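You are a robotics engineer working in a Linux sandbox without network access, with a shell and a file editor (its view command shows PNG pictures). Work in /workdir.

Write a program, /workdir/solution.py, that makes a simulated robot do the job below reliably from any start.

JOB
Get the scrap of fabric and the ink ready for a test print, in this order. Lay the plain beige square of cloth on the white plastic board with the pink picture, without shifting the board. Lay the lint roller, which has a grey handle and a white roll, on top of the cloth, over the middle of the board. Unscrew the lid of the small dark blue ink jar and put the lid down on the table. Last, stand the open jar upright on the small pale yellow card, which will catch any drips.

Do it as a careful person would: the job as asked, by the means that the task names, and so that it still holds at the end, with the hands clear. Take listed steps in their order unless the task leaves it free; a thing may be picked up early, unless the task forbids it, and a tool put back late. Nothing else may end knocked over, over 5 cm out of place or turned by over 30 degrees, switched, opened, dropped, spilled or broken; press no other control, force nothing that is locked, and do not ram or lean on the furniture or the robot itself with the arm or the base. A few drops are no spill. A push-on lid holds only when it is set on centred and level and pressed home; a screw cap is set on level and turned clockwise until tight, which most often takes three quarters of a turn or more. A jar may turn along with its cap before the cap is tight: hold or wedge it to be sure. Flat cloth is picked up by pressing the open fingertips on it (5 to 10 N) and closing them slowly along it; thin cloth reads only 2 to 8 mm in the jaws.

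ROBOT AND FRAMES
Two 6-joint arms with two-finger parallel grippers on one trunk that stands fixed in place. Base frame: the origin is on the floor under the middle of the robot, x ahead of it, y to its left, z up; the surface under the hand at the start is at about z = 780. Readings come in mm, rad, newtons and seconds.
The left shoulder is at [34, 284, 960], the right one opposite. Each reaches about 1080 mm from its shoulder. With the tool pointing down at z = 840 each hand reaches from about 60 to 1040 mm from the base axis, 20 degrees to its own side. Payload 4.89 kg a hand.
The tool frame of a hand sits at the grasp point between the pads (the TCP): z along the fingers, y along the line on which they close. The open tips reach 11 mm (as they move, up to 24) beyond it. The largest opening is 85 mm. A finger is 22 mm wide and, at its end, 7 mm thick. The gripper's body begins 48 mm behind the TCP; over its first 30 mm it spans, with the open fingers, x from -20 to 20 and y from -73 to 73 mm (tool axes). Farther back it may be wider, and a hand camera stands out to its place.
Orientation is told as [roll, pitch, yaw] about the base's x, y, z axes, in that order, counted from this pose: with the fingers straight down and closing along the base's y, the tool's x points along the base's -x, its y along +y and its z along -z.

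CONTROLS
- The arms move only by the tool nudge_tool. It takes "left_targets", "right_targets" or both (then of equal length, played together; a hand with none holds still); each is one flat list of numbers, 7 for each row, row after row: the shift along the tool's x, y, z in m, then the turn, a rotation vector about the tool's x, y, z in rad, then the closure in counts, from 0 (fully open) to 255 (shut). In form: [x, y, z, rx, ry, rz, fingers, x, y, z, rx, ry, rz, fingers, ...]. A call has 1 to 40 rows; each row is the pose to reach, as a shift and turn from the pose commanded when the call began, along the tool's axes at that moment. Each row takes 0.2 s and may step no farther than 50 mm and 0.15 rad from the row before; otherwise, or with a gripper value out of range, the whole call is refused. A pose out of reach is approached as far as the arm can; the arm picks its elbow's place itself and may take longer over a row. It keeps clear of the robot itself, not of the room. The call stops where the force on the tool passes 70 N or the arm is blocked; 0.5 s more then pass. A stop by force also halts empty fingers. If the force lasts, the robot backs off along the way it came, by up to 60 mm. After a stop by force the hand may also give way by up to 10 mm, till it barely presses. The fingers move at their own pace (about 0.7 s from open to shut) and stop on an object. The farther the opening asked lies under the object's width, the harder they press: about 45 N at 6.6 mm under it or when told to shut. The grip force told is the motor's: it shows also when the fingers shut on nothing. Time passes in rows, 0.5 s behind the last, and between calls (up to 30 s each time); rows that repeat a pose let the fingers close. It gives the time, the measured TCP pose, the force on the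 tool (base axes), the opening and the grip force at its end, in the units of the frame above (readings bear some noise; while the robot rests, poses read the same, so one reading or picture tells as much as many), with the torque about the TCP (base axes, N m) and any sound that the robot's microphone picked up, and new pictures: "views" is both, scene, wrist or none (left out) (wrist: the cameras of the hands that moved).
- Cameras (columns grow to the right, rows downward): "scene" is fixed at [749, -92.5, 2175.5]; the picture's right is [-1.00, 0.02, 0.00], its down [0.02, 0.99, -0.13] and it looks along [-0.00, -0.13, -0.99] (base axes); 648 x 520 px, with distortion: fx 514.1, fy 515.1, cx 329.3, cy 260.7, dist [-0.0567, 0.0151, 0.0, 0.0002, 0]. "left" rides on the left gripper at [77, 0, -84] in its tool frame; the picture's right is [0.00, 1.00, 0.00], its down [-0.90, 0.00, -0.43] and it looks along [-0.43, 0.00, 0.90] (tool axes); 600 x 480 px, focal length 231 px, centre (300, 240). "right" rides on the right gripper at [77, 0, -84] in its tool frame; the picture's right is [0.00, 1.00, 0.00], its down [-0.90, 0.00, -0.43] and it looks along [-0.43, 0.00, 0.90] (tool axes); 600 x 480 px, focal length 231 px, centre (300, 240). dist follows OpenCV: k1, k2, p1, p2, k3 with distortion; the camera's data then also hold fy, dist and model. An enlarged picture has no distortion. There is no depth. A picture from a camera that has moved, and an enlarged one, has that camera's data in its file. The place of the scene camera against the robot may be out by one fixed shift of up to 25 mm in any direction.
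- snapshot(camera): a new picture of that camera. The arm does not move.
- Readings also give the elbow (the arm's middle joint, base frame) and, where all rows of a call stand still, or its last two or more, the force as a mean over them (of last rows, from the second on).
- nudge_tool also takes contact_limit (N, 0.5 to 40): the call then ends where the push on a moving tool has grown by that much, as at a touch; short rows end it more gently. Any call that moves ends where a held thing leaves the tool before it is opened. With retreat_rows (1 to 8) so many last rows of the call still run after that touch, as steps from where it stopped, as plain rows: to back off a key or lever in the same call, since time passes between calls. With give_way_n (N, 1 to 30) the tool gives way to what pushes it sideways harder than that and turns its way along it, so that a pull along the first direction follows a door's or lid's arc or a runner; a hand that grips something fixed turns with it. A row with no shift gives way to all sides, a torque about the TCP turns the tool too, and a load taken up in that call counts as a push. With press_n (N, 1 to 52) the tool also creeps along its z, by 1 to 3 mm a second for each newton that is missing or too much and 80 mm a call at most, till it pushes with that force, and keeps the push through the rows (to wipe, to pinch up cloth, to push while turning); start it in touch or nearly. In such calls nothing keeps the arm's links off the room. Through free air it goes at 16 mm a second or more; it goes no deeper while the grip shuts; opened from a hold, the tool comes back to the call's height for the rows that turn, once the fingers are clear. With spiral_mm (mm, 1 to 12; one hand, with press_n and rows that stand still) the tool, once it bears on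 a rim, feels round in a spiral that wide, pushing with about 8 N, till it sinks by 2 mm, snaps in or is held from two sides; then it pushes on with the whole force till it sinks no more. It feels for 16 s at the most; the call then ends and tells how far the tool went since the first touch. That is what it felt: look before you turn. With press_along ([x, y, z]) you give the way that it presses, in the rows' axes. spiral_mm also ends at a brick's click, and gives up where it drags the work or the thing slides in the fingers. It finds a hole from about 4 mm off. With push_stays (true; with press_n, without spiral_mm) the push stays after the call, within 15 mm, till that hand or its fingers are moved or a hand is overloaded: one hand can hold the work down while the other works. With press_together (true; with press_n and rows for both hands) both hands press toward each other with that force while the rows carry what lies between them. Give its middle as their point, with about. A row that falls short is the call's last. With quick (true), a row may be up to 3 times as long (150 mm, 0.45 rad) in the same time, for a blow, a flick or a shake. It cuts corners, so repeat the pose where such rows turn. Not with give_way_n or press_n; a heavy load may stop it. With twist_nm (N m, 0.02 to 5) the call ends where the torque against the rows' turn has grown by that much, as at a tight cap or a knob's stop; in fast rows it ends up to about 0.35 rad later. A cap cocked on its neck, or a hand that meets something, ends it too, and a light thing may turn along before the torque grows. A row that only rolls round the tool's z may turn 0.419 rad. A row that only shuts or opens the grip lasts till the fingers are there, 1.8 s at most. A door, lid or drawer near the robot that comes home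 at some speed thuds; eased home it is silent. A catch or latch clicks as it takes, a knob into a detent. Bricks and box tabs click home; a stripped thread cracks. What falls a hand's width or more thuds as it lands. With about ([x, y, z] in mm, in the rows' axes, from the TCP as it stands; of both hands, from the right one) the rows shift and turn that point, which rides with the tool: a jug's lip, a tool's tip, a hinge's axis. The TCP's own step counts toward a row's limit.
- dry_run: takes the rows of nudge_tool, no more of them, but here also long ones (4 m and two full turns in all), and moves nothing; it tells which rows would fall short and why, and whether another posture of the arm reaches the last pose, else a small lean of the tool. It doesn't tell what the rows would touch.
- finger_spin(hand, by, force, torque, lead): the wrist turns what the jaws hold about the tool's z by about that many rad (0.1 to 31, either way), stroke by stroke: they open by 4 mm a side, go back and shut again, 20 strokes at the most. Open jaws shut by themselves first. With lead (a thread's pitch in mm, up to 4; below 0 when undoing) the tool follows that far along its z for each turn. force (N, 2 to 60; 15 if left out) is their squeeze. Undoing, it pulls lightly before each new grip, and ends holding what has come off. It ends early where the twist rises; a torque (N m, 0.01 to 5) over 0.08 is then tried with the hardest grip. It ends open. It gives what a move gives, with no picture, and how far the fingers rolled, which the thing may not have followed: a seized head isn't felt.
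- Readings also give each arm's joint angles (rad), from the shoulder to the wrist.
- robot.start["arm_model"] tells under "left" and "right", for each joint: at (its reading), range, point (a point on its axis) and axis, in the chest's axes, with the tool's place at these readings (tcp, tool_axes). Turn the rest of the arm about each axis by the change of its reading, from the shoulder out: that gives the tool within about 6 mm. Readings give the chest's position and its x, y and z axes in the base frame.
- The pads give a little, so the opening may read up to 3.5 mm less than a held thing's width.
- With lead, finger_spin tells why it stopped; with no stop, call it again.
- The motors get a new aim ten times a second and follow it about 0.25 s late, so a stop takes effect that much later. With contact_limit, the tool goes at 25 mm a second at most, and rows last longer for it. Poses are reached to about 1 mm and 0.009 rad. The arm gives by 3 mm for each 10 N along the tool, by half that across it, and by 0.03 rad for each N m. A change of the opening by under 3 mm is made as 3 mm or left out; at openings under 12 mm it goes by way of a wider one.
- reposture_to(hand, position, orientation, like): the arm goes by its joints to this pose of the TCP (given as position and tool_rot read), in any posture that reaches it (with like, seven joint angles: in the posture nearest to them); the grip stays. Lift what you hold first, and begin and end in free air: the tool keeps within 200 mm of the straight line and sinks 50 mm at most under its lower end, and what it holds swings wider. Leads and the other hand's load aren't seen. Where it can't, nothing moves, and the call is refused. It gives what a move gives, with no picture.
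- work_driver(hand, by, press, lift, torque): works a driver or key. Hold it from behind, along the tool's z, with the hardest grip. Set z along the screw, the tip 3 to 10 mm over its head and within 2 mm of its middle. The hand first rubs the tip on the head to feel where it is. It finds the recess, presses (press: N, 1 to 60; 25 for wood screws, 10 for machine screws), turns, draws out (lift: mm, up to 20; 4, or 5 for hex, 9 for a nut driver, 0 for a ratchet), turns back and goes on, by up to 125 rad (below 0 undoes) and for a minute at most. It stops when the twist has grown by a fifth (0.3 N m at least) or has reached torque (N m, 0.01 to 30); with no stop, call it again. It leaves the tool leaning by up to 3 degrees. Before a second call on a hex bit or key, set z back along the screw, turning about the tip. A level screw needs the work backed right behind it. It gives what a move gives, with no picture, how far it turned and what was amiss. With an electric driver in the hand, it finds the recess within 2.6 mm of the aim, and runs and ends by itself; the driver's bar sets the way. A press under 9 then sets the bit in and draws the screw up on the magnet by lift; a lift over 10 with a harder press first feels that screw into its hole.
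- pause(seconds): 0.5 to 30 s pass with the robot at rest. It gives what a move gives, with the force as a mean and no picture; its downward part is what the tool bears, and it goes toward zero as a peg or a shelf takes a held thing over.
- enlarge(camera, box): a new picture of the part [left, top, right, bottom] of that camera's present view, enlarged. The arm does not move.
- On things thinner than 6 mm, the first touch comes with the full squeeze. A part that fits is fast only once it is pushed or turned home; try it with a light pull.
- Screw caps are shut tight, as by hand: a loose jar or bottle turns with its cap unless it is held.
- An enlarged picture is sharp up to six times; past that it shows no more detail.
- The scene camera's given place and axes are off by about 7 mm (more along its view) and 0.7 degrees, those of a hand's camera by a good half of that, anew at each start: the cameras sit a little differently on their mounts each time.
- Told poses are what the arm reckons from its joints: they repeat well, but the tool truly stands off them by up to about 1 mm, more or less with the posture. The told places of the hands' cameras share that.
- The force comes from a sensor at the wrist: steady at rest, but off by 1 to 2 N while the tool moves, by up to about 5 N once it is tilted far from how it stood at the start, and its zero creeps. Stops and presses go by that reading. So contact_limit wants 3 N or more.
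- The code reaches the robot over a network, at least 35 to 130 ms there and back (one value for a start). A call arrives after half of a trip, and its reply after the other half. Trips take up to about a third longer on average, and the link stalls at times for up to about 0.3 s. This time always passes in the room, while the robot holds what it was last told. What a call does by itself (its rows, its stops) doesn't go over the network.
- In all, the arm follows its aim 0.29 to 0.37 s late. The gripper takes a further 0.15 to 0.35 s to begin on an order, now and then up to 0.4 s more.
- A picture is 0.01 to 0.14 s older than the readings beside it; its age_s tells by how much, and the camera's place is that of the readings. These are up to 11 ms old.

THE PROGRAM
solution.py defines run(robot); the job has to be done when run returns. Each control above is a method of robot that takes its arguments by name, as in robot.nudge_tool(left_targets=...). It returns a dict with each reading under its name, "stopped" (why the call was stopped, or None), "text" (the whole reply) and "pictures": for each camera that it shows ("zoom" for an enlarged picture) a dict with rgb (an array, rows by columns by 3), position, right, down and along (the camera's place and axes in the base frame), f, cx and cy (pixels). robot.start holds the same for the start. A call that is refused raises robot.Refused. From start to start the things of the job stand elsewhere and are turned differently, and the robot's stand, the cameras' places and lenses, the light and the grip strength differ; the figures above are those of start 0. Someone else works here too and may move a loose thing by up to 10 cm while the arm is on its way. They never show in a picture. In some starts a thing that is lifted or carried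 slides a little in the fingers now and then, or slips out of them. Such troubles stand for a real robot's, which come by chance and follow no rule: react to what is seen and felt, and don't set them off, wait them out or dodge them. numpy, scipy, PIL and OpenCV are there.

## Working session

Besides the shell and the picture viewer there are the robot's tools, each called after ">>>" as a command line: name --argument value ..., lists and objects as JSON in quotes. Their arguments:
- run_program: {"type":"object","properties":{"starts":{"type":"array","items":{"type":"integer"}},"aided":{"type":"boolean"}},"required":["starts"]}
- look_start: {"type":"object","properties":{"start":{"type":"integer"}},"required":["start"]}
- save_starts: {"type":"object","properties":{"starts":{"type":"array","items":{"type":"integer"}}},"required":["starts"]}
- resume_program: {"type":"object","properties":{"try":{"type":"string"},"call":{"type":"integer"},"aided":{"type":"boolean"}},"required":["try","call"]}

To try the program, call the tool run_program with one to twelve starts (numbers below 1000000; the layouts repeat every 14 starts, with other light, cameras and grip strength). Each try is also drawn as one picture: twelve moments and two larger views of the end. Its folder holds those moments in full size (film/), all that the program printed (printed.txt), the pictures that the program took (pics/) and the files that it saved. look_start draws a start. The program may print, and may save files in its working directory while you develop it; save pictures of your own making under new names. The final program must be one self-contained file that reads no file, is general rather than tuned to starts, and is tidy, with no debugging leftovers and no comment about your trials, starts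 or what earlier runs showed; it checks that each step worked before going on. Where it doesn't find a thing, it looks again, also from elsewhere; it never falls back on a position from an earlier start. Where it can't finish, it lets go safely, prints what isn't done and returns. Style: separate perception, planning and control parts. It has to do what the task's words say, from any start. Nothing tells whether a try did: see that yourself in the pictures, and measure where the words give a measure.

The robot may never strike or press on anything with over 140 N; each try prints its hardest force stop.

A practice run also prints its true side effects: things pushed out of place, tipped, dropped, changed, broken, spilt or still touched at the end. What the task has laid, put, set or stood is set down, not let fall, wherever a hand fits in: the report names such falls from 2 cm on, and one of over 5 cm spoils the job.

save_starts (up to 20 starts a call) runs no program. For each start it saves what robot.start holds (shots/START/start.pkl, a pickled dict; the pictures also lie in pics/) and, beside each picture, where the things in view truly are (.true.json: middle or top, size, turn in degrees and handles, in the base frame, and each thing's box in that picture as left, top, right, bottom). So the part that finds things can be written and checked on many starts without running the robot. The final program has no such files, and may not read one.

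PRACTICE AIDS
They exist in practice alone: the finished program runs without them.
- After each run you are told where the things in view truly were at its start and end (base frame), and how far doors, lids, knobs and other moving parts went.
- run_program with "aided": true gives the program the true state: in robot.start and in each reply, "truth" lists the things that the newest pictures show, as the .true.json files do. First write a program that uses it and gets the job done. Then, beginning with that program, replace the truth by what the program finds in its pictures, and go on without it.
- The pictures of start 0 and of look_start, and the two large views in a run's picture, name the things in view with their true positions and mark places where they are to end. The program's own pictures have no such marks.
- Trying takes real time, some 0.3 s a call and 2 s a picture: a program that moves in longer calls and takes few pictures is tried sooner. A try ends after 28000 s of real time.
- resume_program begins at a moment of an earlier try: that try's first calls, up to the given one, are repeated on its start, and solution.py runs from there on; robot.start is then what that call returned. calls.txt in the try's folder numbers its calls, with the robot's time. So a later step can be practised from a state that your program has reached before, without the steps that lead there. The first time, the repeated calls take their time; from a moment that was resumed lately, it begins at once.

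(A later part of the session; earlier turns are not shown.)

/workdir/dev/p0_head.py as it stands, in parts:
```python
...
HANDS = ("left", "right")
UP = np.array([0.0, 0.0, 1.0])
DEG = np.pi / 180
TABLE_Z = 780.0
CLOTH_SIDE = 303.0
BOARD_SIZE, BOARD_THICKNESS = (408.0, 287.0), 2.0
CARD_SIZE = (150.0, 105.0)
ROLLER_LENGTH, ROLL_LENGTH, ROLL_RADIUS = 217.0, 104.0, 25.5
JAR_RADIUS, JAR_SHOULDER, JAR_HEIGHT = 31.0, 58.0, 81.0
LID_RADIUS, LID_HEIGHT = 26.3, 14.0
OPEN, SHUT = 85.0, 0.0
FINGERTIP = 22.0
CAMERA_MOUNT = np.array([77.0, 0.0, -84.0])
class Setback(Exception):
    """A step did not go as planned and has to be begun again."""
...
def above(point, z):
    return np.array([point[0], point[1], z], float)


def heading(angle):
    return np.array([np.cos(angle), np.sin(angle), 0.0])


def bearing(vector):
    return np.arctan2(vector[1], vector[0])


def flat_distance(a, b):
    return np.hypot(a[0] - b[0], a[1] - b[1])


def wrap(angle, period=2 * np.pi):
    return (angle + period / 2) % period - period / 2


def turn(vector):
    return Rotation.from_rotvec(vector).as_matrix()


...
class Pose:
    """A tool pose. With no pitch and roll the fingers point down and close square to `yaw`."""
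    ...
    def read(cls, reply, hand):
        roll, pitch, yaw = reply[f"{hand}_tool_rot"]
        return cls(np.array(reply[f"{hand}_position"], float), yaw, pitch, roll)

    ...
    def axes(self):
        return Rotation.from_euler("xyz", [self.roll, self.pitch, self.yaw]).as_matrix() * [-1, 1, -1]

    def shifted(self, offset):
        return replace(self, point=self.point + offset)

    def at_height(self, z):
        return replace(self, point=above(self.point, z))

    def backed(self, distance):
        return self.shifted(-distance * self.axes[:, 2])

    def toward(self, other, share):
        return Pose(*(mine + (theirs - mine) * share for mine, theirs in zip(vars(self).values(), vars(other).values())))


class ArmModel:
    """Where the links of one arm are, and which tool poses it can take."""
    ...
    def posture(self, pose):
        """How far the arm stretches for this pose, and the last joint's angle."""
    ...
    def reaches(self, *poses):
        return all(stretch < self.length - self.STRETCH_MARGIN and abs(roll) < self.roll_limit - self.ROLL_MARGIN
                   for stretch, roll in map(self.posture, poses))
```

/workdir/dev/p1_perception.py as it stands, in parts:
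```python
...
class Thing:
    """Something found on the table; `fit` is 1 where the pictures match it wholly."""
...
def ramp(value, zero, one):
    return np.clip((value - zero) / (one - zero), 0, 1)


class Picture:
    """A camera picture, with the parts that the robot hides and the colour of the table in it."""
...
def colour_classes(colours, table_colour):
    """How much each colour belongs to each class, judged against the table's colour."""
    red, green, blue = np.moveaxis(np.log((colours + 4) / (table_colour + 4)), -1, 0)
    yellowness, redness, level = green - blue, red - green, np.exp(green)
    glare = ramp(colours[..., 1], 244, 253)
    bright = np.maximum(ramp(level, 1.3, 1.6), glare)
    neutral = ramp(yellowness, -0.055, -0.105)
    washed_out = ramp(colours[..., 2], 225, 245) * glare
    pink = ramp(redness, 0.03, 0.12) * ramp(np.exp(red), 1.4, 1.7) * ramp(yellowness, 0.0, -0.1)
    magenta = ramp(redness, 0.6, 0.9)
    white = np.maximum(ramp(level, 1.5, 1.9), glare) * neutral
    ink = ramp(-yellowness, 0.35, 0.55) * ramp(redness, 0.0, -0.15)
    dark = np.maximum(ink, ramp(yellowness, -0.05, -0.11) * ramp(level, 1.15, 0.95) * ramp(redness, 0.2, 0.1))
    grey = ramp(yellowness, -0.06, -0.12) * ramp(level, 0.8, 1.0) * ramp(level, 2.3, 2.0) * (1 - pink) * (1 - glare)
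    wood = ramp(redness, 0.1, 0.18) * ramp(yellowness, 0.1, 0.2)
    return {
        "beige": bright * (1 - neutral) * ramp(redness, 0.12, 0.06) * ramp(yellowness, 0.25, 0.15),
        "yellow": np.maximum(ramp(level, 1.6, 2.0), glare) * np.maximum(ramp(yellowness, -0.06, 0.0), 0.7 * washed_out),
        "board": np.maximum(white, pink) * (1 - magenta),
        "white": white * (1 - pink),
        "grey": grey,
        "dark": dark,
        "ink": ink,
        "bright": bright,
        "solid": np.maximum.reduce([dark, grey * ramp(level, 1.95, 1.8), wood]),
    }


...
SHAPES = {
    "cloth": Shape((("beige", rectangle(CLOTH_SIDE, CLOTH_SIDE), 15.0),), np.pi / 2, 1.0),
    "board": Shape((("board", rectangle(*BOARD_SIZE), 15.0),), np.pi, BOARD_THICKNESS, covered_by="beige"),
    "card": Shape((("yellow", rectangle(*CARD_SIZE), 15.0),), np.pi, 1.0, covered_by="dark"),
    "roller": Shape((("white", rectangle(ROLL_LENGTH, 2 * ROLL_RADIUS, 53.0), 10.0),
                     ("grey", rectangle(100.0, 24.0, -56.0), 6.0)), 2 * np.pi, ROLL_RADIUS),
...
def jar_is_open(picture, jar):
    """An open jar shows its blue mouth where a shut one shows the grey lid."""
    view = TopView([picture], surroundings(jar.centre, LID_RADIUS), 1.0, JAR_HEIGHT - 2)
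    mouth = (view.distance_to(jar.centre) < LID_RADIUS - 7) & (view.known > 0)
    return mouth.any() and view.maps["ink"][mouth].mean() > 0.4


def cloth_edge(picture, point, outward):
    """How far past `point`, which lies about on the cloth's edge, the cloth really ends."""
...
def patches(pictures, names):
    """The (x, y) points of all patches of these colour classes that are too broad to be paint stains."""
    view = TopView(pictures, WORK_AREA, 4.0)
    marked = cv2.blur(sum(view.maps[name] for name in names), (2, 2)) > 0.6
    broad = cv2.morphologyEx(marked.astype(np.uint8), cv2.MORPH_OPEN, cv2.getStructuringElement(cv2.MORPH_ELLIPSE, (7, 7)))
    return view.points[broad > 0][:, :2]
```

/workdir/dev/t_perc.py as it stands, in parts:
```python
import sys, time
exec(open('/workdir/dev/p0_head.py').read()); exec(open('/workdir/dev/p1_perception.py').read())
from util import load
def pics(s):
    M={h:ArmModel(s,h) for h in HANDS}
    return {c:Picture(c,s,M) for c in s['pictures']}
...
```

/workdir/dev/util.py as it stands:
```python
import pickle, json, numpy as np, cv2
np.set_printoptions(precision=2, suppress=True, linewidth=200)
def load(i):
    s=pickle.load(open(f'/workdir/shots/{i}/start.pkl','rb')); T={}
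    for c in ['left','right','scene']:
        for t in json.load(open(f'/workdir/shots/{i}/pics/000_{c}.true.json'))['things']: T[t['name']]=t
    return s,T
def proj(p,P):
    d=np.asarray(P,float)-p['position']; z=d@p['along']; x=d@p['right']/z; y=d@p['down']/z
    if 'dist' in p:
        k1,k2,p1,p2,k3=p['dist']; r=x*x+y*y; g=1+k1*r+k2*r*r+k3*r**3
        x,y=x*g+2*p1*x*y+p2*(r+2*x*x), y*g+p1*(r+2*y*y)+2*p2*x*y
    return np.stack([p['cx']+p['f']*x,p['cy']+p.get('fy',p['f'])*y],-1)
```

View /workdir/tmp/m.png

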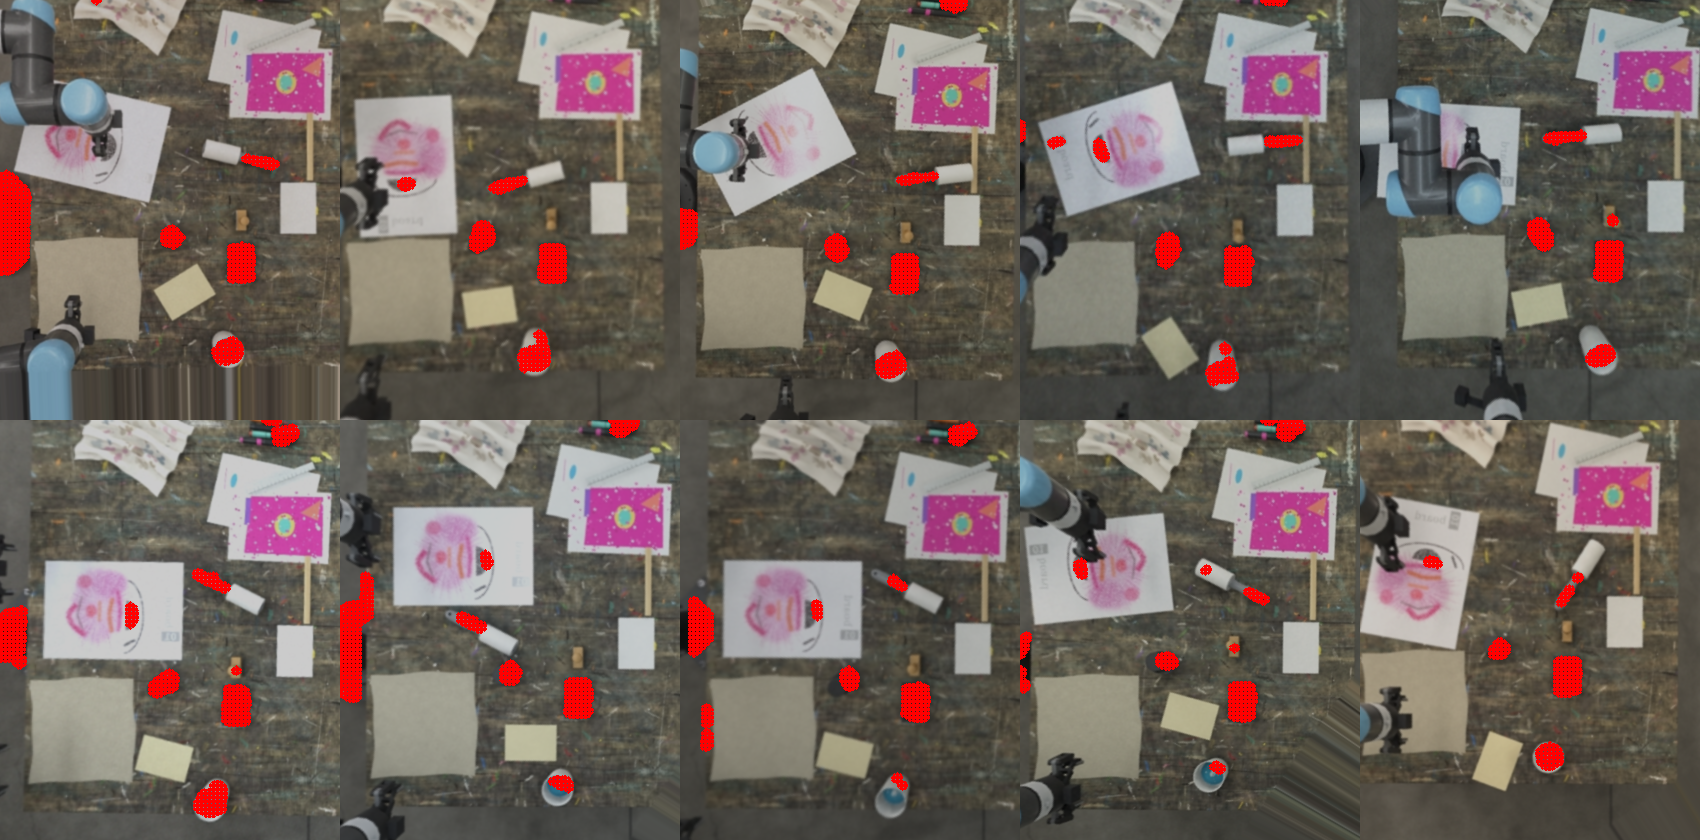

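```bash
cd /workdir/dev; python3 - <<'EOF'
s=open('p1_perception.py').read()
s=s.replace("wood = ramp(redness, 0.1, 0.18) * ramp(yellowness, 0.1, 0.2)","wood = ramp(redness, 0.08, 0.14) * ramp(yellowness, 0.06, 0.14)").replace("MORPH_ELLIPSE, (7, 7)","MORPH_ELLIPSE, (5, 5)")
open('p1_perception.py','w').write(s)
EOF
cat > p2_planning.py <<'EOF'

# ---------------------------------------------------------------- planning

YAW_RANGE = 125 * DEG
TRAVEL_Z = TABLE_Z + 160.0
HOVER = 100.0
LOW_CARRY, HIGH_CARRY = 18.0, 115.0
PARKED = {"left": Pose(np.array([400.0, 600.0, 1020.0])), "right": Pose(np.array([400.0, -680.0, 1020.0]))}

PINCH_OPENING, PINCH_INSET, PINCH_SPAN = 50.0, 45.0, CLOTH_SIDE - 62.0
HANGING_LENGTH = CLOTH_SIDE - PINCH_INSET - PINCH_OPENING / 2
HANGING_Z = TABLE_Z + HANGING_LENGTH + 28.0

JAR_GRIP_Z = TABLE_Z + 50.0
HOLDER_YAW, HOLDER_PITCH, HOLDER_Z = 80 * DEG, 75 * DEG, TABLE_Z + 35.0
LID_GRIP_Z = TABLE_Z + JAR_HEIGHT - LID_HEIGHT + 20.0


def cheapest(options, failure):
    """The plan of the cheapest (cost, plan) option."""
    options = list(options)
    if not options:
        raise Setback(failure)
    return min(options, key=lambda option: option[0])[1]


def distances_to_line(points, start, end):
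    start, span = np.asarray(start)[:2], np.subtract(end, start)[:2]
    shares = np.clip((points - start) @ span / max(span @ span, 1e-6), 0, 1)
    return np.linalg.norm(points - start - shares[:, None] * span, axis=1)


def gap_to_line(points, start, end):
    return distances_to_line(points, start, end).min(initial=np.inf)


def outside_board(points, board, margin=20.0):
    own = (points - board.centre[:2]) @ turn(UP * board.yaw)[:2, :2]
    return points[np.any(np.abs(own) > np.array(BOARD_SIZE) / 2 + margin, axis=1)]


def roller_ends(roller):
    return [roller.centre + side * ROLLER_LENGTH / 2 * heading(roller.yaw) for side in (-1, 1)]


def camera_pose(model, target, distance):
    """A pose from which the hand's camera sees `target` clear of the fingers."""
    outward = bearing(target - model.base)
    for lean in np.arange(0, 60, 10) * DEG:
        pose = Pose(above(target, TABLE_Z), np.clip(outward, -60 * DEG, 60 * DEG), -lean)
        sight = pose.axes @ [-np.sin(6 * DEG), 0.0, np.cos(6 * DEG)]
        pose = pose.shifted(-distance * sight - pose.axes @ CAMERA_MOUNT)
        pose = pose.at_height(max(pose.point[2], TRAVEL_Z))
        if model.reaches(pose):
            return pose
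    return None


def carry_height(obstacles, lines_from, lines_to, room):
    """How far to lift a thing, given as a line, so that it passes all obstacles by `room` or goes over them."""
    lines = np.linspace(lines_from, lines_to, 25)
    return LOW_CARRY if all(gap_to_line(obstacles, *line) > room for line in lines) else HIGH_CARRY


def free_spot(occupied, region, wanted, room, keep_off=()):
    """The spot of `region` (a square) that is nearest to `wanted` and has `room` round it."""
    steps = np.linspace(-1, 1, 21) * (CLOTH_SIDE / 2 - 55.0)
    spots = np.array([region.centre + a * heading(region.yaw) + b * heading(region.yaw + np.pi / 2)
                      for a, b in product(steps, steps)])
    lack = np.array([max(0.0, room - gap_to_line(occupied, spot, spot)) for spot in spots])
    for start, end, gap in keep_off:
        lack += np.maximum(0.0, gap - distances_to_line(spots[:, :2], start, end))
    return spots[np.argmin(np.linalg.norm(spots - above(wanted, 0.0), axis=1) + 20 * lack)]


@dataclass(frozen=True)
class ClothHold:
    """Where two hands hold one edge of the cloth: the point between their fingertips, and the way the edge faces."""
    middle: np.ndarray
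    facing: float
    leans: tuple = (0.0, 0.0)
    span: float = PINCH_SPAN

    def pose(self, hand):
        side = 1 if hand == "left" else -1
        tips = self.middle + side * self.span / 2 * heading(self.facing + np.pi / 2)
        return Pose(tips, self.facing - np.pi / 2, -self.leans[HANDS.index(hand)]).backed(FINGERTIP)

    def poses(self):
        return {hand: self.pose(hand) for hand in HANDS}

    def moved(self, forward, z):
        return replace(self, middle=above(self.middle + forward * heading(self.facing), z))

    def in_reach(self, models):
        return all(models[hand].reaches(pose) and abs(pose.yaw) < np.pi for hand, pose in self.poses().items())


def edge_facings(yaw):
    """The ways in which those edges of a square face that two hands can take side by side."""
    facings = wrap(yaw + np.arange(4) * np.pi / 2)
    return facings[np.abs(facings) < 75 * DEG]


def lean_pairs():
    return product(np.array([0, 8, 16, 24, -8, -16]) * DEG, repeat=2)


def plan_pinch(models, cloth):
    """The hold with which the cloth is taken up by its far edge."""
    def options():
        for facing, leans in product(edge_facings(cloth.yaw), lean_pairs()):
            hold = ClothHold(cloth.centre, facing, leans).moved(CLOTH_SIDE / 2 - PINCH_INSET, TABLE_Z)
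            if all(stage.in_reach(models) for stage in (hold, hold.moved(0, TABLE_Z + HOVER), lifted(hold))):
                yield abs(facing) + 4 * np.abs(leans).sum(), hold
    return cheapest(options(), "the cloth is out of reach")


def lifted(hold):
    return hold.moved(-HANGING_LENGTH / 2, HANGING_Z)


def draping(hold):
    """The holds that unroll the hanging cloth, given one over the middle of where it is to lie.

    The hands come down from ahead at the end, so that the short flap beyond the pinch turns outward.
    """
    last = HANGING_LENGTH - CLOTH_SIDE / 2
    return (hold.moved(-CLOTH_SIDE / 2 - 12, HANGING_Z), hold.moved(last + 7, TABLE_Z + 33),
            hold.moved(last + 1, TABLE_Z + 10))


def plan_laying(models, board, span):
    """The hold over the middle of the place where the cloth is to lie, square to the board."""
    def options():
        for facing, shift, leans in product(edge_facings(board.yaw), (0, -15, 15, -30, 30), lean_pairs()):
            hold = ClothHold(board.centre + shift * heading(board.yaw), facing, leans, span)
            cost = abs(facing) + 4 * np.abs(leans).sum() + abs(shift) / 25
            yield cost, hold
    for _, hold in sorted(options(), key=lambda option: option[0]):
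        first, _, last = stages = draping(hold)
        if all(stage.in_reach(models) for stage in (*stages, last.moved(30, TABLE_Z + 60))):
            return hold
    raise Setback("the board is out of reach")


@dataclass(frozen=True)
class Transfer:
    """A pick and the matching place of one hand."""
    hand: str
    pick: Pose
    place: Pose


def workable(model, pose):
    return abs(pose.yaw) < YAW_RANGE and model.reaches(pose, pose.backed(HOVER))


def finger_crowding(pose, obstacles):
    """A cost for obstacles close to the open fingers."""
    out = 60 * pose.axes[:, 1]
    return max(0.0, 45.0 - gap_to_line(obstacles, pose.point - out, pose.point + out)) / 10


def plan_roller(models, roller, target, obstacles):
    """Take the roller by its handle if that is in reach, else by the roll, and keep it level."""
    grips = {-28.0: 0.0, -50.0: 0.3, -75.0: 0.8, 30.0: 1.2, 55.0: 1.2, 82.0: 1.6}

    def options():
        for hand, (grip, grip_cost), flip, lean, side in product(
                HANDS, grips.items(), (0, np.pi), np.array([0, 10, 20, 28, 35, -10]) * DEG, np.array([0, -12, 12]) * DEG):
            point = above(roller.centre + grip * heading(roller.yaw), TABLE_Z + ROLL_RADIUS + 4 + 45 * abs(side))
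            pick = Pose(point, wrap(roller.yaw + flip), -lean, side)
            if not workable(models[hand], pick):
                continue
            for swing in np.array([0, -30, 30, -60, 60, -90, 90]) * DEG:
                centre = above(target + (grip - 12) * heading(roller.yaw + swing), point[2] + BOARD_THICKNESS + 1)
                place = replace(pick, point=centre, yaw=pick.yaw + swing)
                if workable(models[hand], place):
                    cost = grip_cost + 2 * abs(lean) + 5 * abs(side) + abs(swing) + 0.1 * abs(pick.yaw)
                    yield cost + finger_crowding(pick, obstacles) + 0.5 * (hand == "left"), Transfer(hand, pick, place)
                    break
    return cheapest(options(), "the roller is out of reach")


def plan_upright(models, start, goal, z, obstacles, place_yaw=None):
    """Take a round, standing thing from above and set it down upright, with the jaws at `place_yaw` if given."""
    yaws = np.arange(-90, 91, 15) * DEG

    def options():
        for hand, lean in product(HANDS, np.array([0, 8, 16, 24]) * DEG):
            picks, places = ([pose for pose in (Pose(above(point, z), yaw, -lean) for yaw in choices)
                              if workable(models[hand], pose)]
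                             for point, choices in ((start, yaws), (goal, yaws if place_yaw is None else [place_yaw])))
            picks, places = ([(finger_crowding(pose, obstacles) + 0.2 * abs(pose.yaw), pose) for pose in poses]
                             for poses in (picks, places))
            for (pick_cost, pick), (place_cost, place) in product(picks, places):
                cost = pick_cost + place_cost + 8 * lean + 0.3 * abs(pick.yaw - place.yaw)
                yield cost + 0.1 * (hand == "left"), Transfer(hand, pick, place)
    return cheapest(options(), "it is out of reach")


def holder_pose(centre):
    """The left hand's hold on the jar's body: nearly level, so that the lid stays free from above."""
    return Pose(above(centre, HOLDER_Z), HOLDER_YAW, HOLDER_PITCH).backed(6.0)

EOF
cat > p3_control.py <<'EOF'

# ----------------------------------------------------------------- control

class Arms:
    """Moves, grips and pictures, in terms of poses in the base frame."""
    ROWS_A_CALL = 40

    def __init__(self, robot, models):
        self.robot = robot
        self.models = models
        self.reply = robot.start
        self.opening = {hand: OPEN for hand in HANDS}

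    def pose(self, hand):
        return Pose.read(self.reply, hand)

    def width(self, hand):
        return self.reply[f"{hand}_width"]

    def lifting_force(self, hand):
        return self.reply.get(f"{hand}_mean force", self.reply[f"{hand}_ft_force"])[2]

    def picture(self, camera):
        reply = self.robot.snapshot(camera=camera)
        return Picture(camera, {**self.reply, **reply}, self.models)

    def play(self, tracks, **options):
        """Play one list of (pose, opening) for each hand, and tell why it stopped early, if it did."""
        count = max(map(len, tracks.values()))
        tracks = {hand: track + track[-1:] * (count - len(track)) for hand, track in tracks.items()}
        for first in range(0, count, self.ROWS_A_CALL):
            parts = {hand: track[first:first + self.ROWS_A_CALL] for hand, track in tracks.items()}
            targets = {f"{hand}_targets": self._rows(hand, part) for hand, part in parts.items()}
            self.reply = self.robot.nudge_tool(**targets, **options)
            self.opening.update({hand: part[-1][1] for hand, part in parts.items()})
            if self.reply["stopped"]:
                return self.reply["stopped"]
        return None

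    def _rows(self, hand, track):
        origin = self.pose(hand)
        into_tool = origin.axes.T
        return [float(value) for pose, opening in track for value in (
            *into_tool @ (pose.point - origin.point) / 1000,
            *Rotation.from_matrix(into_tool @ pose.axes).as_rotvec(),
            255 * np.clip(1 - opening / OPEN, 0, 1))]

    def move(self, routes, step=40.0, opening=None, smooth=False, rest=0, **options):
        """Move hands through their lists of poses; lists of equal length keep time with each other."""
        routes = {hand: [self.pose(hand), *route] for hand, route in routes.items()}
        tracks = {hand: [] for hand in routes}
        for leg in range(max(map(len, routes.values())) - 1):
            legs = {hand: route[leg:leg + 2] for hand, route in routes.items() if len(route) > leg + 1}
            rows = max(max(np.linalg.norm(b.point - a.point) / step,
                           (abs(b.yaw - a.yaw) + abs(b.pitch - a.pitch) + abs(b.roll - a.roll)) / 0.13)
                       for a, b in legs.values())
            shares = np.linspace(0, 1, int(rows * (np.pi / 2 if smooth else 1)) + 2)[1:]
            if smooth:
                shares = (1 - np.cos(np.pi * shares)) / 2
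            for hand, (a, b) in legs.items():
                tracks[hand] += [(a.toward(b, share), self.opening[hand] if opening is None else opening)
                                 for share in shares]
        return self.play({hand: track + track[-1:] * rest for hand, track in tracks.items()}, **options)

    def go(self, routes, **options):
        """A move that nothing should stop."""
        stopped = self.move(routes, **options)
        if stopped:
            raise Setback(stopped)

    def travel(self, goals, opening=OPEN):
        """Take empty hands to their goals, over everything that stands on the table."""
        routes = {}
        for hand, goal in goals.items():
            here = self.pose(hand)
            if flat_distance(here.point, goal.point) < 25 and abs(here.yaw - goal.yaw) < 0.3:
                routes[hand] = [goal]
            else:
                routes[hand] = [self._raised(hand, here), self._raised(hand, goal), goal]
        self.go(routes, step=46.0, opening=opening)

    def _raised(self, hand, pose):
        """The pose at travelling height, drawn in toward the shoulder if it is out of reach there."""
        pose = pose.at_height(max(pose.point[2], TRAVEL_Z))
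        model = self.models[hand]
        excess = model.posture(pose)[0] - model.length + model.STRETCH_MARGIN
        return pose.shifted(-max(excess, 0.0) * heading(bearing(pose.point - model.base)))

    def park(self, *hands):
        goals = {hand: PARKED[hand] for hand in hands
                 if np.linalg.norm(self.pose(hand).point - PARKED[hand].point) > 30}
        if goals:
            self.travel(goals)

    def set_jaws(self, hands, *openings, **options):
        self.play({hand: [(self.pose(hand), opening) for opening in openings] for hand in hands}, **options)

    def reach_in(self, goals, limit=6.0):
        """Go slowly to where open jaws are to close; touching anything on the way is a setback."""
        if self.move({hand: [goal] for hand, goal in goals.items()}, step=6.0, contact_limit=limit):
            raise Setback("the fingers touched something on their way in")

    def grip(self, hand, least, most):
        self.set_jaws([hand], SHUT)
        if not least < self.width(hand) < most:
            raise Setback(f"the {hand} hand closed to {self.width(hand):.0f} mm")

    def touch_down(self, hand, depth):
        """Lower what the hand holds until the table bears it, and tell whether it does."""
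        goal = self.pose(hand).shifted(-depth * UP)
        return bool(self.move({hand: [goal]}, step=2.5, contact_limit=4.0))

    def release(self, hand, opening):
        """Open the jaws gently and draw the fingers out."""
        self.set_jaws([hand], min(self.width(hand) + 6, opening), opening)
        self.move({hand: [self.pose(hand).backed(HOVER)]}, step=25.0)

EOF
cat > p4_job.py <<'EOF'

# ----------------------------------------------------------------- the job

class Lookout:
    """Keeps track of where the things are, and looks again, from elsewhere, when one is not there."""
    VIEW_DISTANCE = {"cloth": 470.0, "board": 470.0, "card": 340.0, "roller": 320.0, "jar": 300.0, "lid": 300.0}
    SEARCH_SPOTS = [np.array([x, y, 0.0]) for x, y in product((550.0, 900.0), (-330.0, -50.0, 230.0))]

    def __init__(self, arms):
        self.arms = arms
        self.places = {}
        self.pictures = []

    def forget_pictures(self):
        self.pictures = []

    def take(self, camera):
        self.pictures.append(self.arms.picture(camera))
        return self.pictures[-1]

    def overview(self):
        self.arms.park(*HANDS)
        return self.take("scene")

    def take_stock(self, names):
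        scene = self.overview()
        for name in names:
            self.places[name] = find(name, [scene])

    def look_at(self, point, distance):
        """A picture of this point from the hand that gets over it best, or None if neither does."""
        poses = {hand: camera_pose(self.arms.models[hand], point, distance) for hand in HANDS}
        costs = {hand: 1000 * abs(pose.pitch) + flat_distance(pose.point, self.arms.pose(hand).point)
                 for hand, pose in poses.items() if pose}
        if not costs:
            return None
        hand = min(costs, key=costs.get)
        self.arms.park(*(other for other in HANDS if other != hand))
        self.arms.travel({hand: poses[hand]})
        return self.take(hand)

    def locate(self, name):
        """The thing's place, from a close picture that shows it well."""
        ruled_out = [self.places["jar"].centre] if name == "lid" else []
        for guess in self._guesses(name, ruled_out):
            thing = self._close_look(name, guess, ruled_out)
            if thing:
                self.places[name] = thing
                return thing
            ruled_out.append(guess)
        raise Setback(f"the {name} was not found")

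    def _guesses(self, name, ruled_out):
        if self.places.get(name):
            yield self.places[name].centre
        scene = self.overview()
        for _ in range(2):
            thing = find(name, [scene], ruled_out=ruled_out)
            if thing:
                yield thing.centre
        for spot in self.SEARCH_SPOTS:
            picture = self.look_at(spot, 450.0)
            thing = picture and find(name, [picture], spot, 300.0, ruled_out)
            if thing:
                yield thing.centre

    def _close_look(self, name, guess, ruled_out):
        thing = None
        for _ in range(3):
            picture = self.look_at(guess, self.VIEW_DISTANCE[name])
            thing = picture and find(name, [picture], guess, 150.0, ruled_out)
            if not thing or flat_distance(thing.centre, guess) < 50:
                break
            guess = thing.centre
        return thing

    def confirm(self, name, cameras):
        """Look once more from where the hands are; it is a setback if the thing is no longer in its place."""
        before = self.places[name]
        thing = find(name, [self.take(camera) for camera in cameras], before.centre, 130.0)
        self.places[name] = thing or before
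        period = SHAPES[name].period
        turned = thing and period and abs(wrap(thing.yaw - before.yaw, period)) > 8 * DEG
        if not thing or turned or flat_distance(thing.centre, before.centre) > 22:
            raise Setback(f"the {name} is no longer where it was")
        return thing

    def obstacles(self, but=None, classes=("solid",)):
        """Points of all that may stand up from the table, leaving out the named thing."""
        points = patches(self.pictures or [self.take("scene")], classes)
        if "bright" not in classes:
            points = outside_board(points, self.places["board"])
        if self.places["roller"] and but != "roller":
            points = np.vstack([points, np.linspace(*roller_ends(self.places["roller"]), 12)[:, :2]])
        if but:
            thing = self.places[but]
            line = roller_ends(thing) if but == "roller" else (thing.centre, thing.centre)
            points = points[distances_to_line(points, *line) > (40.0 if but == "roller" else 72.0)]
        return points


class Job:
    """The steps of the job. Each begins by looking, so that it can be begun again after a setback."""
    ATTEMPTS = 6

    def __init__(self, robot):
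        self.robot = robot
        self.models = {hand: ArmModel(robot.start, hand) for hand in HANDS}
        self.arms = Arms(robot, self.models)
        self.lookout = Lookout(self.arms)
        self.cleared_area = None
        self.lid_is_down = False

    def run(self):
        steps = [("lay the cloth on the board", self.cloth_is_laid, self.lay_cloth),
                 ("lay the roller on the cloth", self.roller_is_laid, self.lay_roller),
                 ("unscrew the lid and put it down", self.lid_is_off, self.take_lid_off),
                 ("stand the jar on the card", self.jar_is_on_card, self.stand_jar_on_card)]
        self.lookout.take_stock(("cloth", "board", "roller", "jar", "card"))
        while steps and self.accomplish(*steps[0]):
            print("done:", steps.pop(0)[0])
        self.arms.park(*HANDS)
        for name, _, _ in steps:
            print("NOT done:", name)

    def accomplish(self, name, is_done, act):
        for attempt in range(self.ATTEMPTS + 1):
            try:
                self.lookout.forget_pictures()
                if is_done():
                    return True
                if attempt < self.ATTEMPTS:
                    act()
            except (Setback, self.robot.Refused) as setback:
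                print(f"setback ({name}): {setback}")
                self.let_go()
        return False

    def let_go(self):
        """Set down whatever the hands hold, open them and draw them back."""
        arms = self.arms
        for hand in reversed(HANDS):
            pose = arms.pose(hand)
            if arms.opening[hand] == SHUT and arms.width(hand) > 1.2:
                arms.touch_down(hand, pose.point[2] - TABLE_Z - FINGERTIP + 4)
            if arms.pose(hand).point[2] < TRAVEL_Z - 30 or arms.opening[hand] == SHUT:
                arms.release(hand, min(OPEN, max(arms.width(hand) + 25, PINCH_OPENING)))

    # The cloth

    def cloth_is_laid(self):
        board, cloth = self.lookout.locate("board"), self.lookout.locate("cloth")
        self.cleared_area = self.cleared_area or cloth
        along, across, _ = np.abs((cloth.centre - board.centre) @ turn(UP * board.yaw))
        return along < 55 and across < 30 and abs(wrap(cloth.yaw - board.yaw, np.pi / 2)) < 15 * DEG

    def lay_cloth(self):
        arms, lookout = self.arms, self.lookout
        obstacles = lookout.obstacles()
        hold = self.pinch_cloth()
        raised = lifted(hold)
        self.carry_cloth([raised], 32.0)
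        for _ in range(3):
            target = plan_laying(self.models, lookout.places["board"], hold.span)
            self.carry_cloth([draping(target)[0]], 32.0)
            raised = target
            try:
                lookout.confirm("board", HANDS)
                break
            except Setback as setback:
                print(f"{setback}; aiming anew")
        _, ahead, down = draping(target)
        self.carry_cloth([ahead], 18.0, smooth=False)
        self.carry_cloth([down], 5.0, smooth=False)
        self.spread_and_release(down)
        lookout.places["cloth"] = Thing(target.middle, target.facing)

    def pinch_cloth(self):
        arms, lookout = self.arms, self.lookout
        hold = plan_pinch(self.models, lookout.places["cloth"])
        arms.travel(hold.moved(0, TABLE_Z + HOVER).poses(), PINCH_OPENING)
        lookout.confirm("cloth", HANDS)
        hold = fit_pinch_to_edges(hold, dict(zip(HANDS, lookout.pictures[-2:])))
        arms.go({hand: [pose] for hand, pose in hold.moved(0, TABLE_Z + 30).poses().items()})
        arms.reach_in(hold.moved(0, TABLE_Z + 6).poses())
        arms.set_jaws(HANDS, *[PINCH_OPENING] * 5, press_n=7.0)
        arms.set_jaws(HANDS, *np.linspace(PINCH_OPENING, 14.0, 8)[1:], SHUT, press_n=7.0)
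        self.check_cloth_is_held()
        self.carry_cloth([hold.moved(-5, TABLE_Z + 30)], 10.0, smooth=False)
        return hold

    def check_cloth_is_held(self):
        if not all(1.2 < self.arms.width(hand) < 12 for hand in HANDS):
            raise Setback("the cloth is not in both hands")

    def carry_cloth(self, holds, step, smooth=True):
        self.arms.go({hand: [hold.pose(hand) for hold in holds] for hand in HANDS}, step=step, smooth=smooth)
        self.check_cloth_is_held()

    def spread_and_release(self, hold):
        """Undo the pinch: the inner fingers stay put while the outer ones stroke the fold flat."""
        arms = self.arms
        arms.set_jaws(HANDS, *[SHUT] * 4, press_n=3.0)
        forward = heading(hold.facing)
        arms.play({hand: [(arms.pose(hand).shifted(0.58 * opening * forward), opening)
                          for opening in np.linspace(14.0, 56.0, 6)] for hand in HANDS}, press_n=3.0)
        arms.go({hand: [arms.pose(hand).shifted(50 * UP)] for hand in HANDS}, step=15.0)

    # Things that one hand moves

    def pick_up(self, name, transfer, opening, widths):
        """Grip a thing, with a last look from just above it."""
        arms, lookout, hand = self.arms, self.lookout, transfer.hand
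        arms.park(*(other for other in HANDS if other != hand))
        before = lookout.places[name]
        arms.travel({hand: transfer.pick.backed(HOVER)}, opening)
        thing = lookout.confirm(name, [hand])
        pick = transfer.pick.shifted(thing.centre - before.centre)
        arms.go({hand: [pick.backed(70.0)]})
        arms.reach_in({hand: pick})
        arms.grip(hand, *widths)

    def carry(self, name, transfer, height):
        """Lift what the hand holds, take it over its place and set it down there."""
        arms, hand = self.arms, transfer.hand
        width, start, over = arms.width(hand), arms.pose(hand), transfer.place.shifted(height * UP)
        try:
            for goal, step in ((start.shifted(height * UP), 12.0), (over, 30.0), (transfer.place.shifted(LOW_CARRY * UP), 20.0)):
                if np.linalg.norm(goal.point - arms.pose(hand).point) > 4:
                    arms.go({hand: [goal]}, step=step, smooth=True)
                if arms.width(hand) < width - 8:
                    raise Setback(f"the {name} left the fingers")
            arms.touch_down(hand, LOW_CARRY + 8)
        finally:
            thing = self.lookout.places[name]
            swing = arms.pose(hand).yaw - start.yaw
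            centre = arms.pose(hand).point + turn(UP * swing) @ (thing.centre - start.point)
            self.lookout.places[name] = Thing(above(centre, 0.0), thing.yaw + swing)
        arms.release(hand, min(OPEN, width + 28))

    # The roller

    def roller_is_laid(self):
        board, roller = self.lookout.locate("board"), self.lookout.locate("roller")
        return flat_distance(roller.centre, board.centre) < 35

    def lay_roller(self):
        lookout = self.lookout
        roller, obstacles = lookout.places["roller"], lookout.obstacles(but="roller")
        transfer = plan_roller(self.models, roller, lookout.places["board"].centre, obstacles)
        laid = Thing(lookout.places["board"].centre, roller.yaw + transfer.place.yaw - transfer.pick.yaw)
        height = carry_height(obstacles, roller_ends(roller), roller_ends(laid), ROLL_RADIUS + 10)
        self.pick_up("roller", transfer, 78.0, (12.0, 60.0))
        self.carry("roller", transfer, height)

    # The jar and its lid

    def move_jar(self, goal, place_yaw=None):
        jar, obstacles = self.lookout.places["jar"], self.lookout.obstacles(but="jar")
        transfer = plan_upright(self.models, jar.centre, goal, JAR_GRIP_Z, obstacles, place_yaw)
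        height = carry_height(obstacles, [jar.centre] * 2, [goal] * 2, JAR_RADIUS + 30)
        self.pick_up("jar", transfer, OPEN, (55.0, 68.0))
        self.carry("jar", transfer, height)

    def lid_is_off(self):
        lookout = self.lookout
        jar = lookout.locate("jar")
        self.jar_open = jar_is_open(lookout.pictures[-1], jar)
        return self.jar_open and bool(lookout.locate("lid")) and self.lid_is_down

    def take_lid_off(self):
        lookout, area = self.lookout, self.cleared_area
        lookout.look_at(area.centre, 400.0)
        occupied = lookout.obstacles(but="jar", classes=("solid", "bright"))
        if self.jar_open:
            spot = lookout.places["jar"].centre
        else:
            spot = free_spot(occupied, area, area.centre + [30.0, -30.0, 0.0], 90.0)
        card = lookout.places["card"].centre if lookout.places["card"] else spot
        lid_spot = free_spot(occupied, area, spot + [-90.0, -70.0, 0.0], 55.0, [(spot, card, 110.0)])
        self.move_jar(spot, HOLDER_YAW - np.pi / 2)
        self.hold_jar(spot)
        self.unscrew()
        self.put_lid_down(lid_spot)

    def hold_jar(self, spot):
        arms, hold = self.arms, holder_pose(spot)
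        arms.travel({"right": Pose(above(spot - 60 * heading(HOLDER_YAW), TRAVEL_Z + 30), HOLDER_YAW)})
        arms.travel({"left": hold.backed(HOVER).at_height(TRAVEL_Z)})
        arms.go({"left": [hold.backed(HOVER), hold.backed(60.0)]}, step=25.0)
        self.lookout.confirm("jar", ["right"])
        arms.reach_in({"left": hold}, limit=8.0)
        arms.grip("left", 55.0, 68.0)
        self.lookout.places["jar"] = Thing(spot)

    def unscrew(self):
        """Turn the lid in short strokes, which keep clear of the other hand, until a light pull meets nothing."""
        arms, stroke, rise, loose = self.arms, 60 * DEG, 0.5, 2 * LID_RADIUS + 14
        seat = Pose(above(self.lookout.places["jar"].centre, LID_GRIP_Z), HOLDER_YAW - stroke / 2)
        arms.go({"right": [seat.at_height(TRAVEL_Z), seat.backed(25.0)]}, opening=loose)
        arms.reach_in({"right": seat})
        for count in range(16):
            arms.grip("right", 46.0, 58.0)
            turned = replace(seat, yaw=seat.yaw + stroke).shifted(rise * UP)
            arms.go({"right": [turned]})
            if count >= 2 and self.lid_comes_away():
                return
            arms.set_jaws(["right"], loose)
            seat = seat.shifted(rise * UP) if count < 6 else seat
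            arms.go({"right": [seat]})
        raise Setback("the lid does not come off")

    def lid_comes_away(self):
        arms = self.arms
        before, pose = arms.lifting_force("right"), arms.pose("right")
        stopped = arms.move({"right": [pose.shifted(5 * UP)]}, step=1.5, rest=2, contact_limit=9.0)
        if not stopped and before - arms.lifting_force("right") < 3.0:
            return True
        arms.move({"right": [arms.pose("right").shifted(-4 * UP)]})
        return False

    def put_lid_down(self, spot):
        arms = self.arms
        clear = arms.pose("right").at_height(LID_GRIP_Z + LID_HEIGHT + 10)
        arms.go({"right": [clear]}, step=6.0)
        over = replace(clear, point=above(spot, clear.point[2]))
        self.lookout.places["lid"] = Thing(spot)
        arms.go({"right": [over, over.at_height(TABLE_Z + FINGERTIP + 12)]}, step=25.0, smooth=True)
        if arms.width("right") < 40:
            raise Setback("the lid left the fingers")
        arms.touch_down("right", 18.0)
        arms.release("right", 2 * LID_RADIUS + 18)
        self.lid_is_down = True
        arms.release("left", OPEN)

    def jar_is_on_card(self):
        card, jar = self.lookout.locate("card"), self.lookout.locate("jar")
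        own = np.abs((jar.centre - card.centre) @ turn(UP * card.yaw))[:2]
        return bool(np.all(own < np.array(CARD_SIZE) / 2 - JAR_RADIUS - 3))

    def stand_jar_on_card(self):
        self.move_jar(self.lookout.places["card"].centre)


def run(robot):
    Job(robot).run()
EOF
python3 - <<'EOF'
s=open('p2_planning.py').read()
s=s.replace('''def lifted(hold):''','''def fit_pinch_to_edges(hold, pictures):
    """Move the two pinches to where each hand's picture shows its corner of the cloth."""
    forward, tips = heading(hold.facing), []
    for hand, side in zip(HANDS, (1, -1)):
        outward, margin = side * heading(hold.facing + np.pi / 2), (CLOTH_SIDE - PINCH_SPAN) / 2
        tip = hold.middle + hold.span / 2 * outward
        tips.append(tip + forward * cloth_edge(pictures[hand], tip + PINCH_INSET * forward, forward)
                    + outward * cloth_edge(pictures[hand], tip + margin * outward, outward))
    across = tips[0] - tips[1]
    return replace(hold, middle=np.mean(tips, axis=0), facing=bearing(across) - np.pi / 2, span=np.linalg.norm(across))


def lifted(hold):''')
open('p2_planning.py','w').write(s)
EOF
cat > dbg.py <<'EOF'


# ---- development shim
import pickle, traceback
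class _Spy:
    def __init__(s, r): s.r = r; s.start = r.start; s.Refused = r.Refused; s.n = 0; s.log = open('log.txt', 'w'); s.truth = {}; s.pics = []; s.last = r.start
    def __getattr__(s, k):
        def f(**kw):
            s.n += 1
            rep = getattr(s.r, k)(**kw)
            for t in rep.get('truth') or []: s.truth[t['name']] = t
            who = [fr.name for fr in traceback.extract_stack()[:-1] if fr.name not in ('play', 'move', 'go', 'run', 'accomplish', '<module>', '<listcomp>')][-3:]
            if k == 'snapshot':
                s.pics.append((s.n, kw['camera'], {**s.last, **rep}))
                print(s.n, 'snap', kw['camera'], '/'.join(who), file=s.log)
            else:
                s.last = rep
                o = {a: b for a, b in kw.items() if 'targets' not in a}
                line = f"{s.n} t={rep['clock']} {'/'.join(who)} {o or ''}"
                for h in HANDS:
                    if h + '_targets' in kw:
                        line += f" |{h[0]} {rep[h+'_position']} rpy{np.degrees(rep[h+'_tool_rot']).round().astype(int).tolist()} F{rep[h+'_ft_force']} w{rep[h+'_width']} g{rep[h+'_gripper_force']}"
                extra = [l for l in rep['text'].split('\n') if not l.startswith(('left_', 'right_', 'clock', 'chest'))]
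                print(line, extra or '', file=s.log)
            s.log.flush()
            return rep
        return f
_find = find
_TN = {'cloth': 'calico square', 'board': 'plastic board', 'card': 'swatch card', 'roller': 'lint roller', 'jar': 'ink jar', 'lid': 'ink jar lid'}
def find(name, pictures, *a, **k):
    t = _find(name, pictures, *a, **k); T = _spy.truth.get(_TN[name])
    print('      find', name, [p.camera for p in pictures], t and (t.centre[:2].round(1).tolist(), round(float(np.degrees(t.yaw)), 1), round(t.fit, 2), round(t.seen, 2)), T and ('TRUE', T['centre'], T.get('yaw'), T.get('tilt'), T.get('lies_open')), file=_spy.log)
    return t
def run(robot):
    global _spy
    _spy = _Spy(robot)
    try: Job(_spy).run()
    finally:
        for n, c, rep in _spy.pics:
            p = rep['pictures'][c]; rep['pictures'] = {c: {**p, 'rgb': cv2.imencode('.png', p['rgb'])[1]}}
        pickle.dump((robot.start['arm_model'], _spy.pics), open('pics.pkl', 'wb'))
EOF
cat > build.sh <<'EOF'
#!/bin/bash
cd /workdir/dev
cat p0_head.py p1_perception.py p2_planning.py p3_control.py p4_job.py > full.py
cat full.py "$@" > ../solution.py
python3 -m py_compile ../solution.py && wc -l ../solution.py
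EOF
chmod +x build.sh; ./build.sh dbg.py
cat > t_plan.py <<'EOF'
exec(open('/workdir/dev/full.py').read())
from util import load
import time
for i in range(14):
    s,T=load(i); M={h:ArmModel(s,h) for h in HANDS}
    th=lambda n,dy=0: Thing(above(T[n]['centre'],0),np.radians(T[n].get('yaw',-1)+dy))
    t0=time.time(); none=np.zeros((0,2))
    p=plan_pinch(M,th('calico square')); b=th('plastic board',90); l=plan_laying(M,b,p.span)
    r=plan_roller(M,th('lint roller'),b.centre,none)
    W=th('calico square').centre+[30,-30,0]
    j=plan_upright(M,th('ink jar').centre,W,JAR_GRIP_Z,none,HOLDER_YAW-np.pi/2); k=plan_upright(M,W,th('swatch card').centre,JAR_GRIP_Z,none)
    d=lambda *a: np.degrees(a).round().astype(int).tolist()
    print(i,'pinch',d(p.facing,*p.leans),'lay',d(l.facing,*l.leans),(l.middle-b.centre).round()[:2],'roller',r.hand,round((r.pick.point-th('lint roller').centre)@heading(th('lint roller').yaw)),d(r.pick.yaw,r.pick.pitch,r.pick.roll,r.place.yaw),'jar',j.hand,d(j.pick.yaw,j.pick.pitch),'card',k.hand,d(k.pick.yaw,k.pick.pitch,k.place.yaw),'hold',M['left'].reaches(holder_pose(W)),round(time.time()-t0,1))
EOF
python3 t_plan.py
```

```text
1141 ../solution.py
0 pinch [-1, 0, 0] lay [13, 0, 0] [0. 0.] roller right -28 [13, -20, 0, 13] jar right [0, 0] card left [0, 0, 0] hold True 0.1
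1 pinch [-1, 0, 0] lay [8, 0, 0] [0. 0.] roller right -28 [-74, 0, 0, -74] jar right [0, 0] card left [0, 0, 0] hold True 0.2
2 pinch [-1, 0, 0] lay [10, 0, 0] [0. 0.] roller right -28 [-58, 0, 0, -58] jar right [0, 0] card left [0, 0, 0] hold True 0.2
3 pinch [-1, 0, 0] lay [-1, 0, 0] [0. 0.] roller right 82 [-27, -35, 0, -27] jar right [0, 0] card left [0, 0, 0] hold True 0.1
4 pinch [-1, 0, 0] lay [-4, 0, 0] [0. 0.] roller right -28 [-11, -10, 0, -11] jar right [0, 0] card left [0, 0, 0] hold True 0.1
5 pinch [-1, 0, 0] lay [0, 0, 0] [0. 0.] roller right -50 [26, 0, 0, 26] jar right [0, 0] card left [0, 0, 0] hold True 0.1
6 pinch [-1, 0, 0] lay [-15, 0, 0] [0. 0.] roller right -28 [52, -10, 0, 52] jar right [0, 0] card left [0, 0, 0] hold True 0.1
7 pinch [-1, 0, 0] lay [-17, 8, 0] [0. 0.] roller right -28 [-5, -28, 0, -5] jar right [0, 0] card left [0, 0, 0] hold True 0.1
8 pinch [-1, 0, 0] lay [-2, 0, 0] [0. 0.] roller right -28 [-15, 0, 0, -15] jar right [0, 0] card left [0, 0, 0] hold True 0.1
9 pinch [-1, 0, 0] lay [3, 0, 0] [0. 0.] roller right -28 [-5, 0, 0, -5] jar right [0, 0] card left [0, 0, 0] hold True 0.1
10 pinch [-1, 0, 0] lay [-7, 0, 0] [0. 0.] roller right -28 [27, -10, 0, 27] jar right [0, 0] card left [0, 0, 0] hold True 0.1
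11 pinch [-1, 0, 0] lay [0, 0, 0] [0. 0.] roller right -28 [-16, 0, 0, -16] jar right [0, 0] card left [0, 0, 0] hold True 0.1
12 pinch [-1, 0, 0] lay [-28, 0, 0] [0. 0.] roller right -28 [-7, -20, 0, -7] jar right [0, 0] card left [0, 0, 0] hold True 0.2
13 pinch [-1, 0, 0] lay [0, 8, 0] [0. 0.] roller right -28 [27, 0, 0, 27] jar right [0, 0] card left [0, 0, 0] hold True 0.2
```

>>> run_program --starts '[3]' --aided true

```text
start 3: the program ran to its end; ended at 173 s after 84 calls; force stops 0; side effects: none; picture: runs/010_start3/film.png
truly, at the start (base frame, mm): calico square middle [551.0, 259.0, 781.0], its own corners [[396.0, 418.0, 781.0], [394.0, 115.0, 781.0], [697.0, 106.0, 781.0], [699.0, 409.0, 781.0]], 100% lying open; plastic board middle [560.0, -162.0, 781.0], turned -91.0 degrees; lint roller middle [1072.0, -136.0, 806.0], turned 153.0 degrees; ink jar middle [760.0, 69.0, 819.0], turned -90.0 degrees; side table top [854.0, -111.0, 780.0], turned -90.0 degrees; swatch card middle [823.0, 220.0, 781.0], turned -119.0 degrees; ink jar lid middle [760.0, 69.0, 854.0], turned -90.0 degrees; stained rag middle [686.0, -597.0, 788.0], its own corners [[508.0, -538.0, 781.0], [603.0, -758.0, 781.0], [863.0, -640.0, 781.0], [757.0, -429.0, 782.0]], 71% lying open; mixing cup middle [916.0, 380.0, 828.0], turned -90.0 degrees
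truly, at the end (base frame, mm): calico square middle [572.0, -175.0, 785.0], its own corners [[414.0, -27.0, 782.0], [433.0, -329.0, 781.0], [698.0, -317.0, 782.0], [701.0, -25.0, 782.0]], 92% lying open; plastic board middle [560.0, -162.0, 781.0], turned -91.0 degrees; lint roller middle [1072.0, -136.0, 806.0], turned 153.0 degrees; ink jar middle [760.0, 69.0, 819.0], turned -90.0 degrees; side table top [854.0, -111.0, 780.0], turned -90.0 degrees; swatch card middle [823.0, 220.0, 781.0], turned -119.0 degrees; stained rag middle [686.0, -597.0, 788.0], its own corners [[508.0, -538.0, 781.0], [603.0, -758.0, 781.0], [863.0, -640.0, 781.0], [757.0, -429.0, 782.0]], 71% lying open
done: lay the cloth on the board
setback (lay the roller on the cloth): the roller is no longer where it was
setback (lay the roller on the cloth): the roller is no longer where it was
setback (lay the roller on the cloth): the roller is no longer where it was
setback (lay the roller on the cloth): the roller is no longer where it was
setback (lay the roller on the cloth): the roller is no longer where it was
setback (lay the roller on the cloth): the roller is no longer where it was
NOT done: lay the roller on the cloth
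NOT done: unscrew the lid and put it down
NOT done: stand the jar on the card
```

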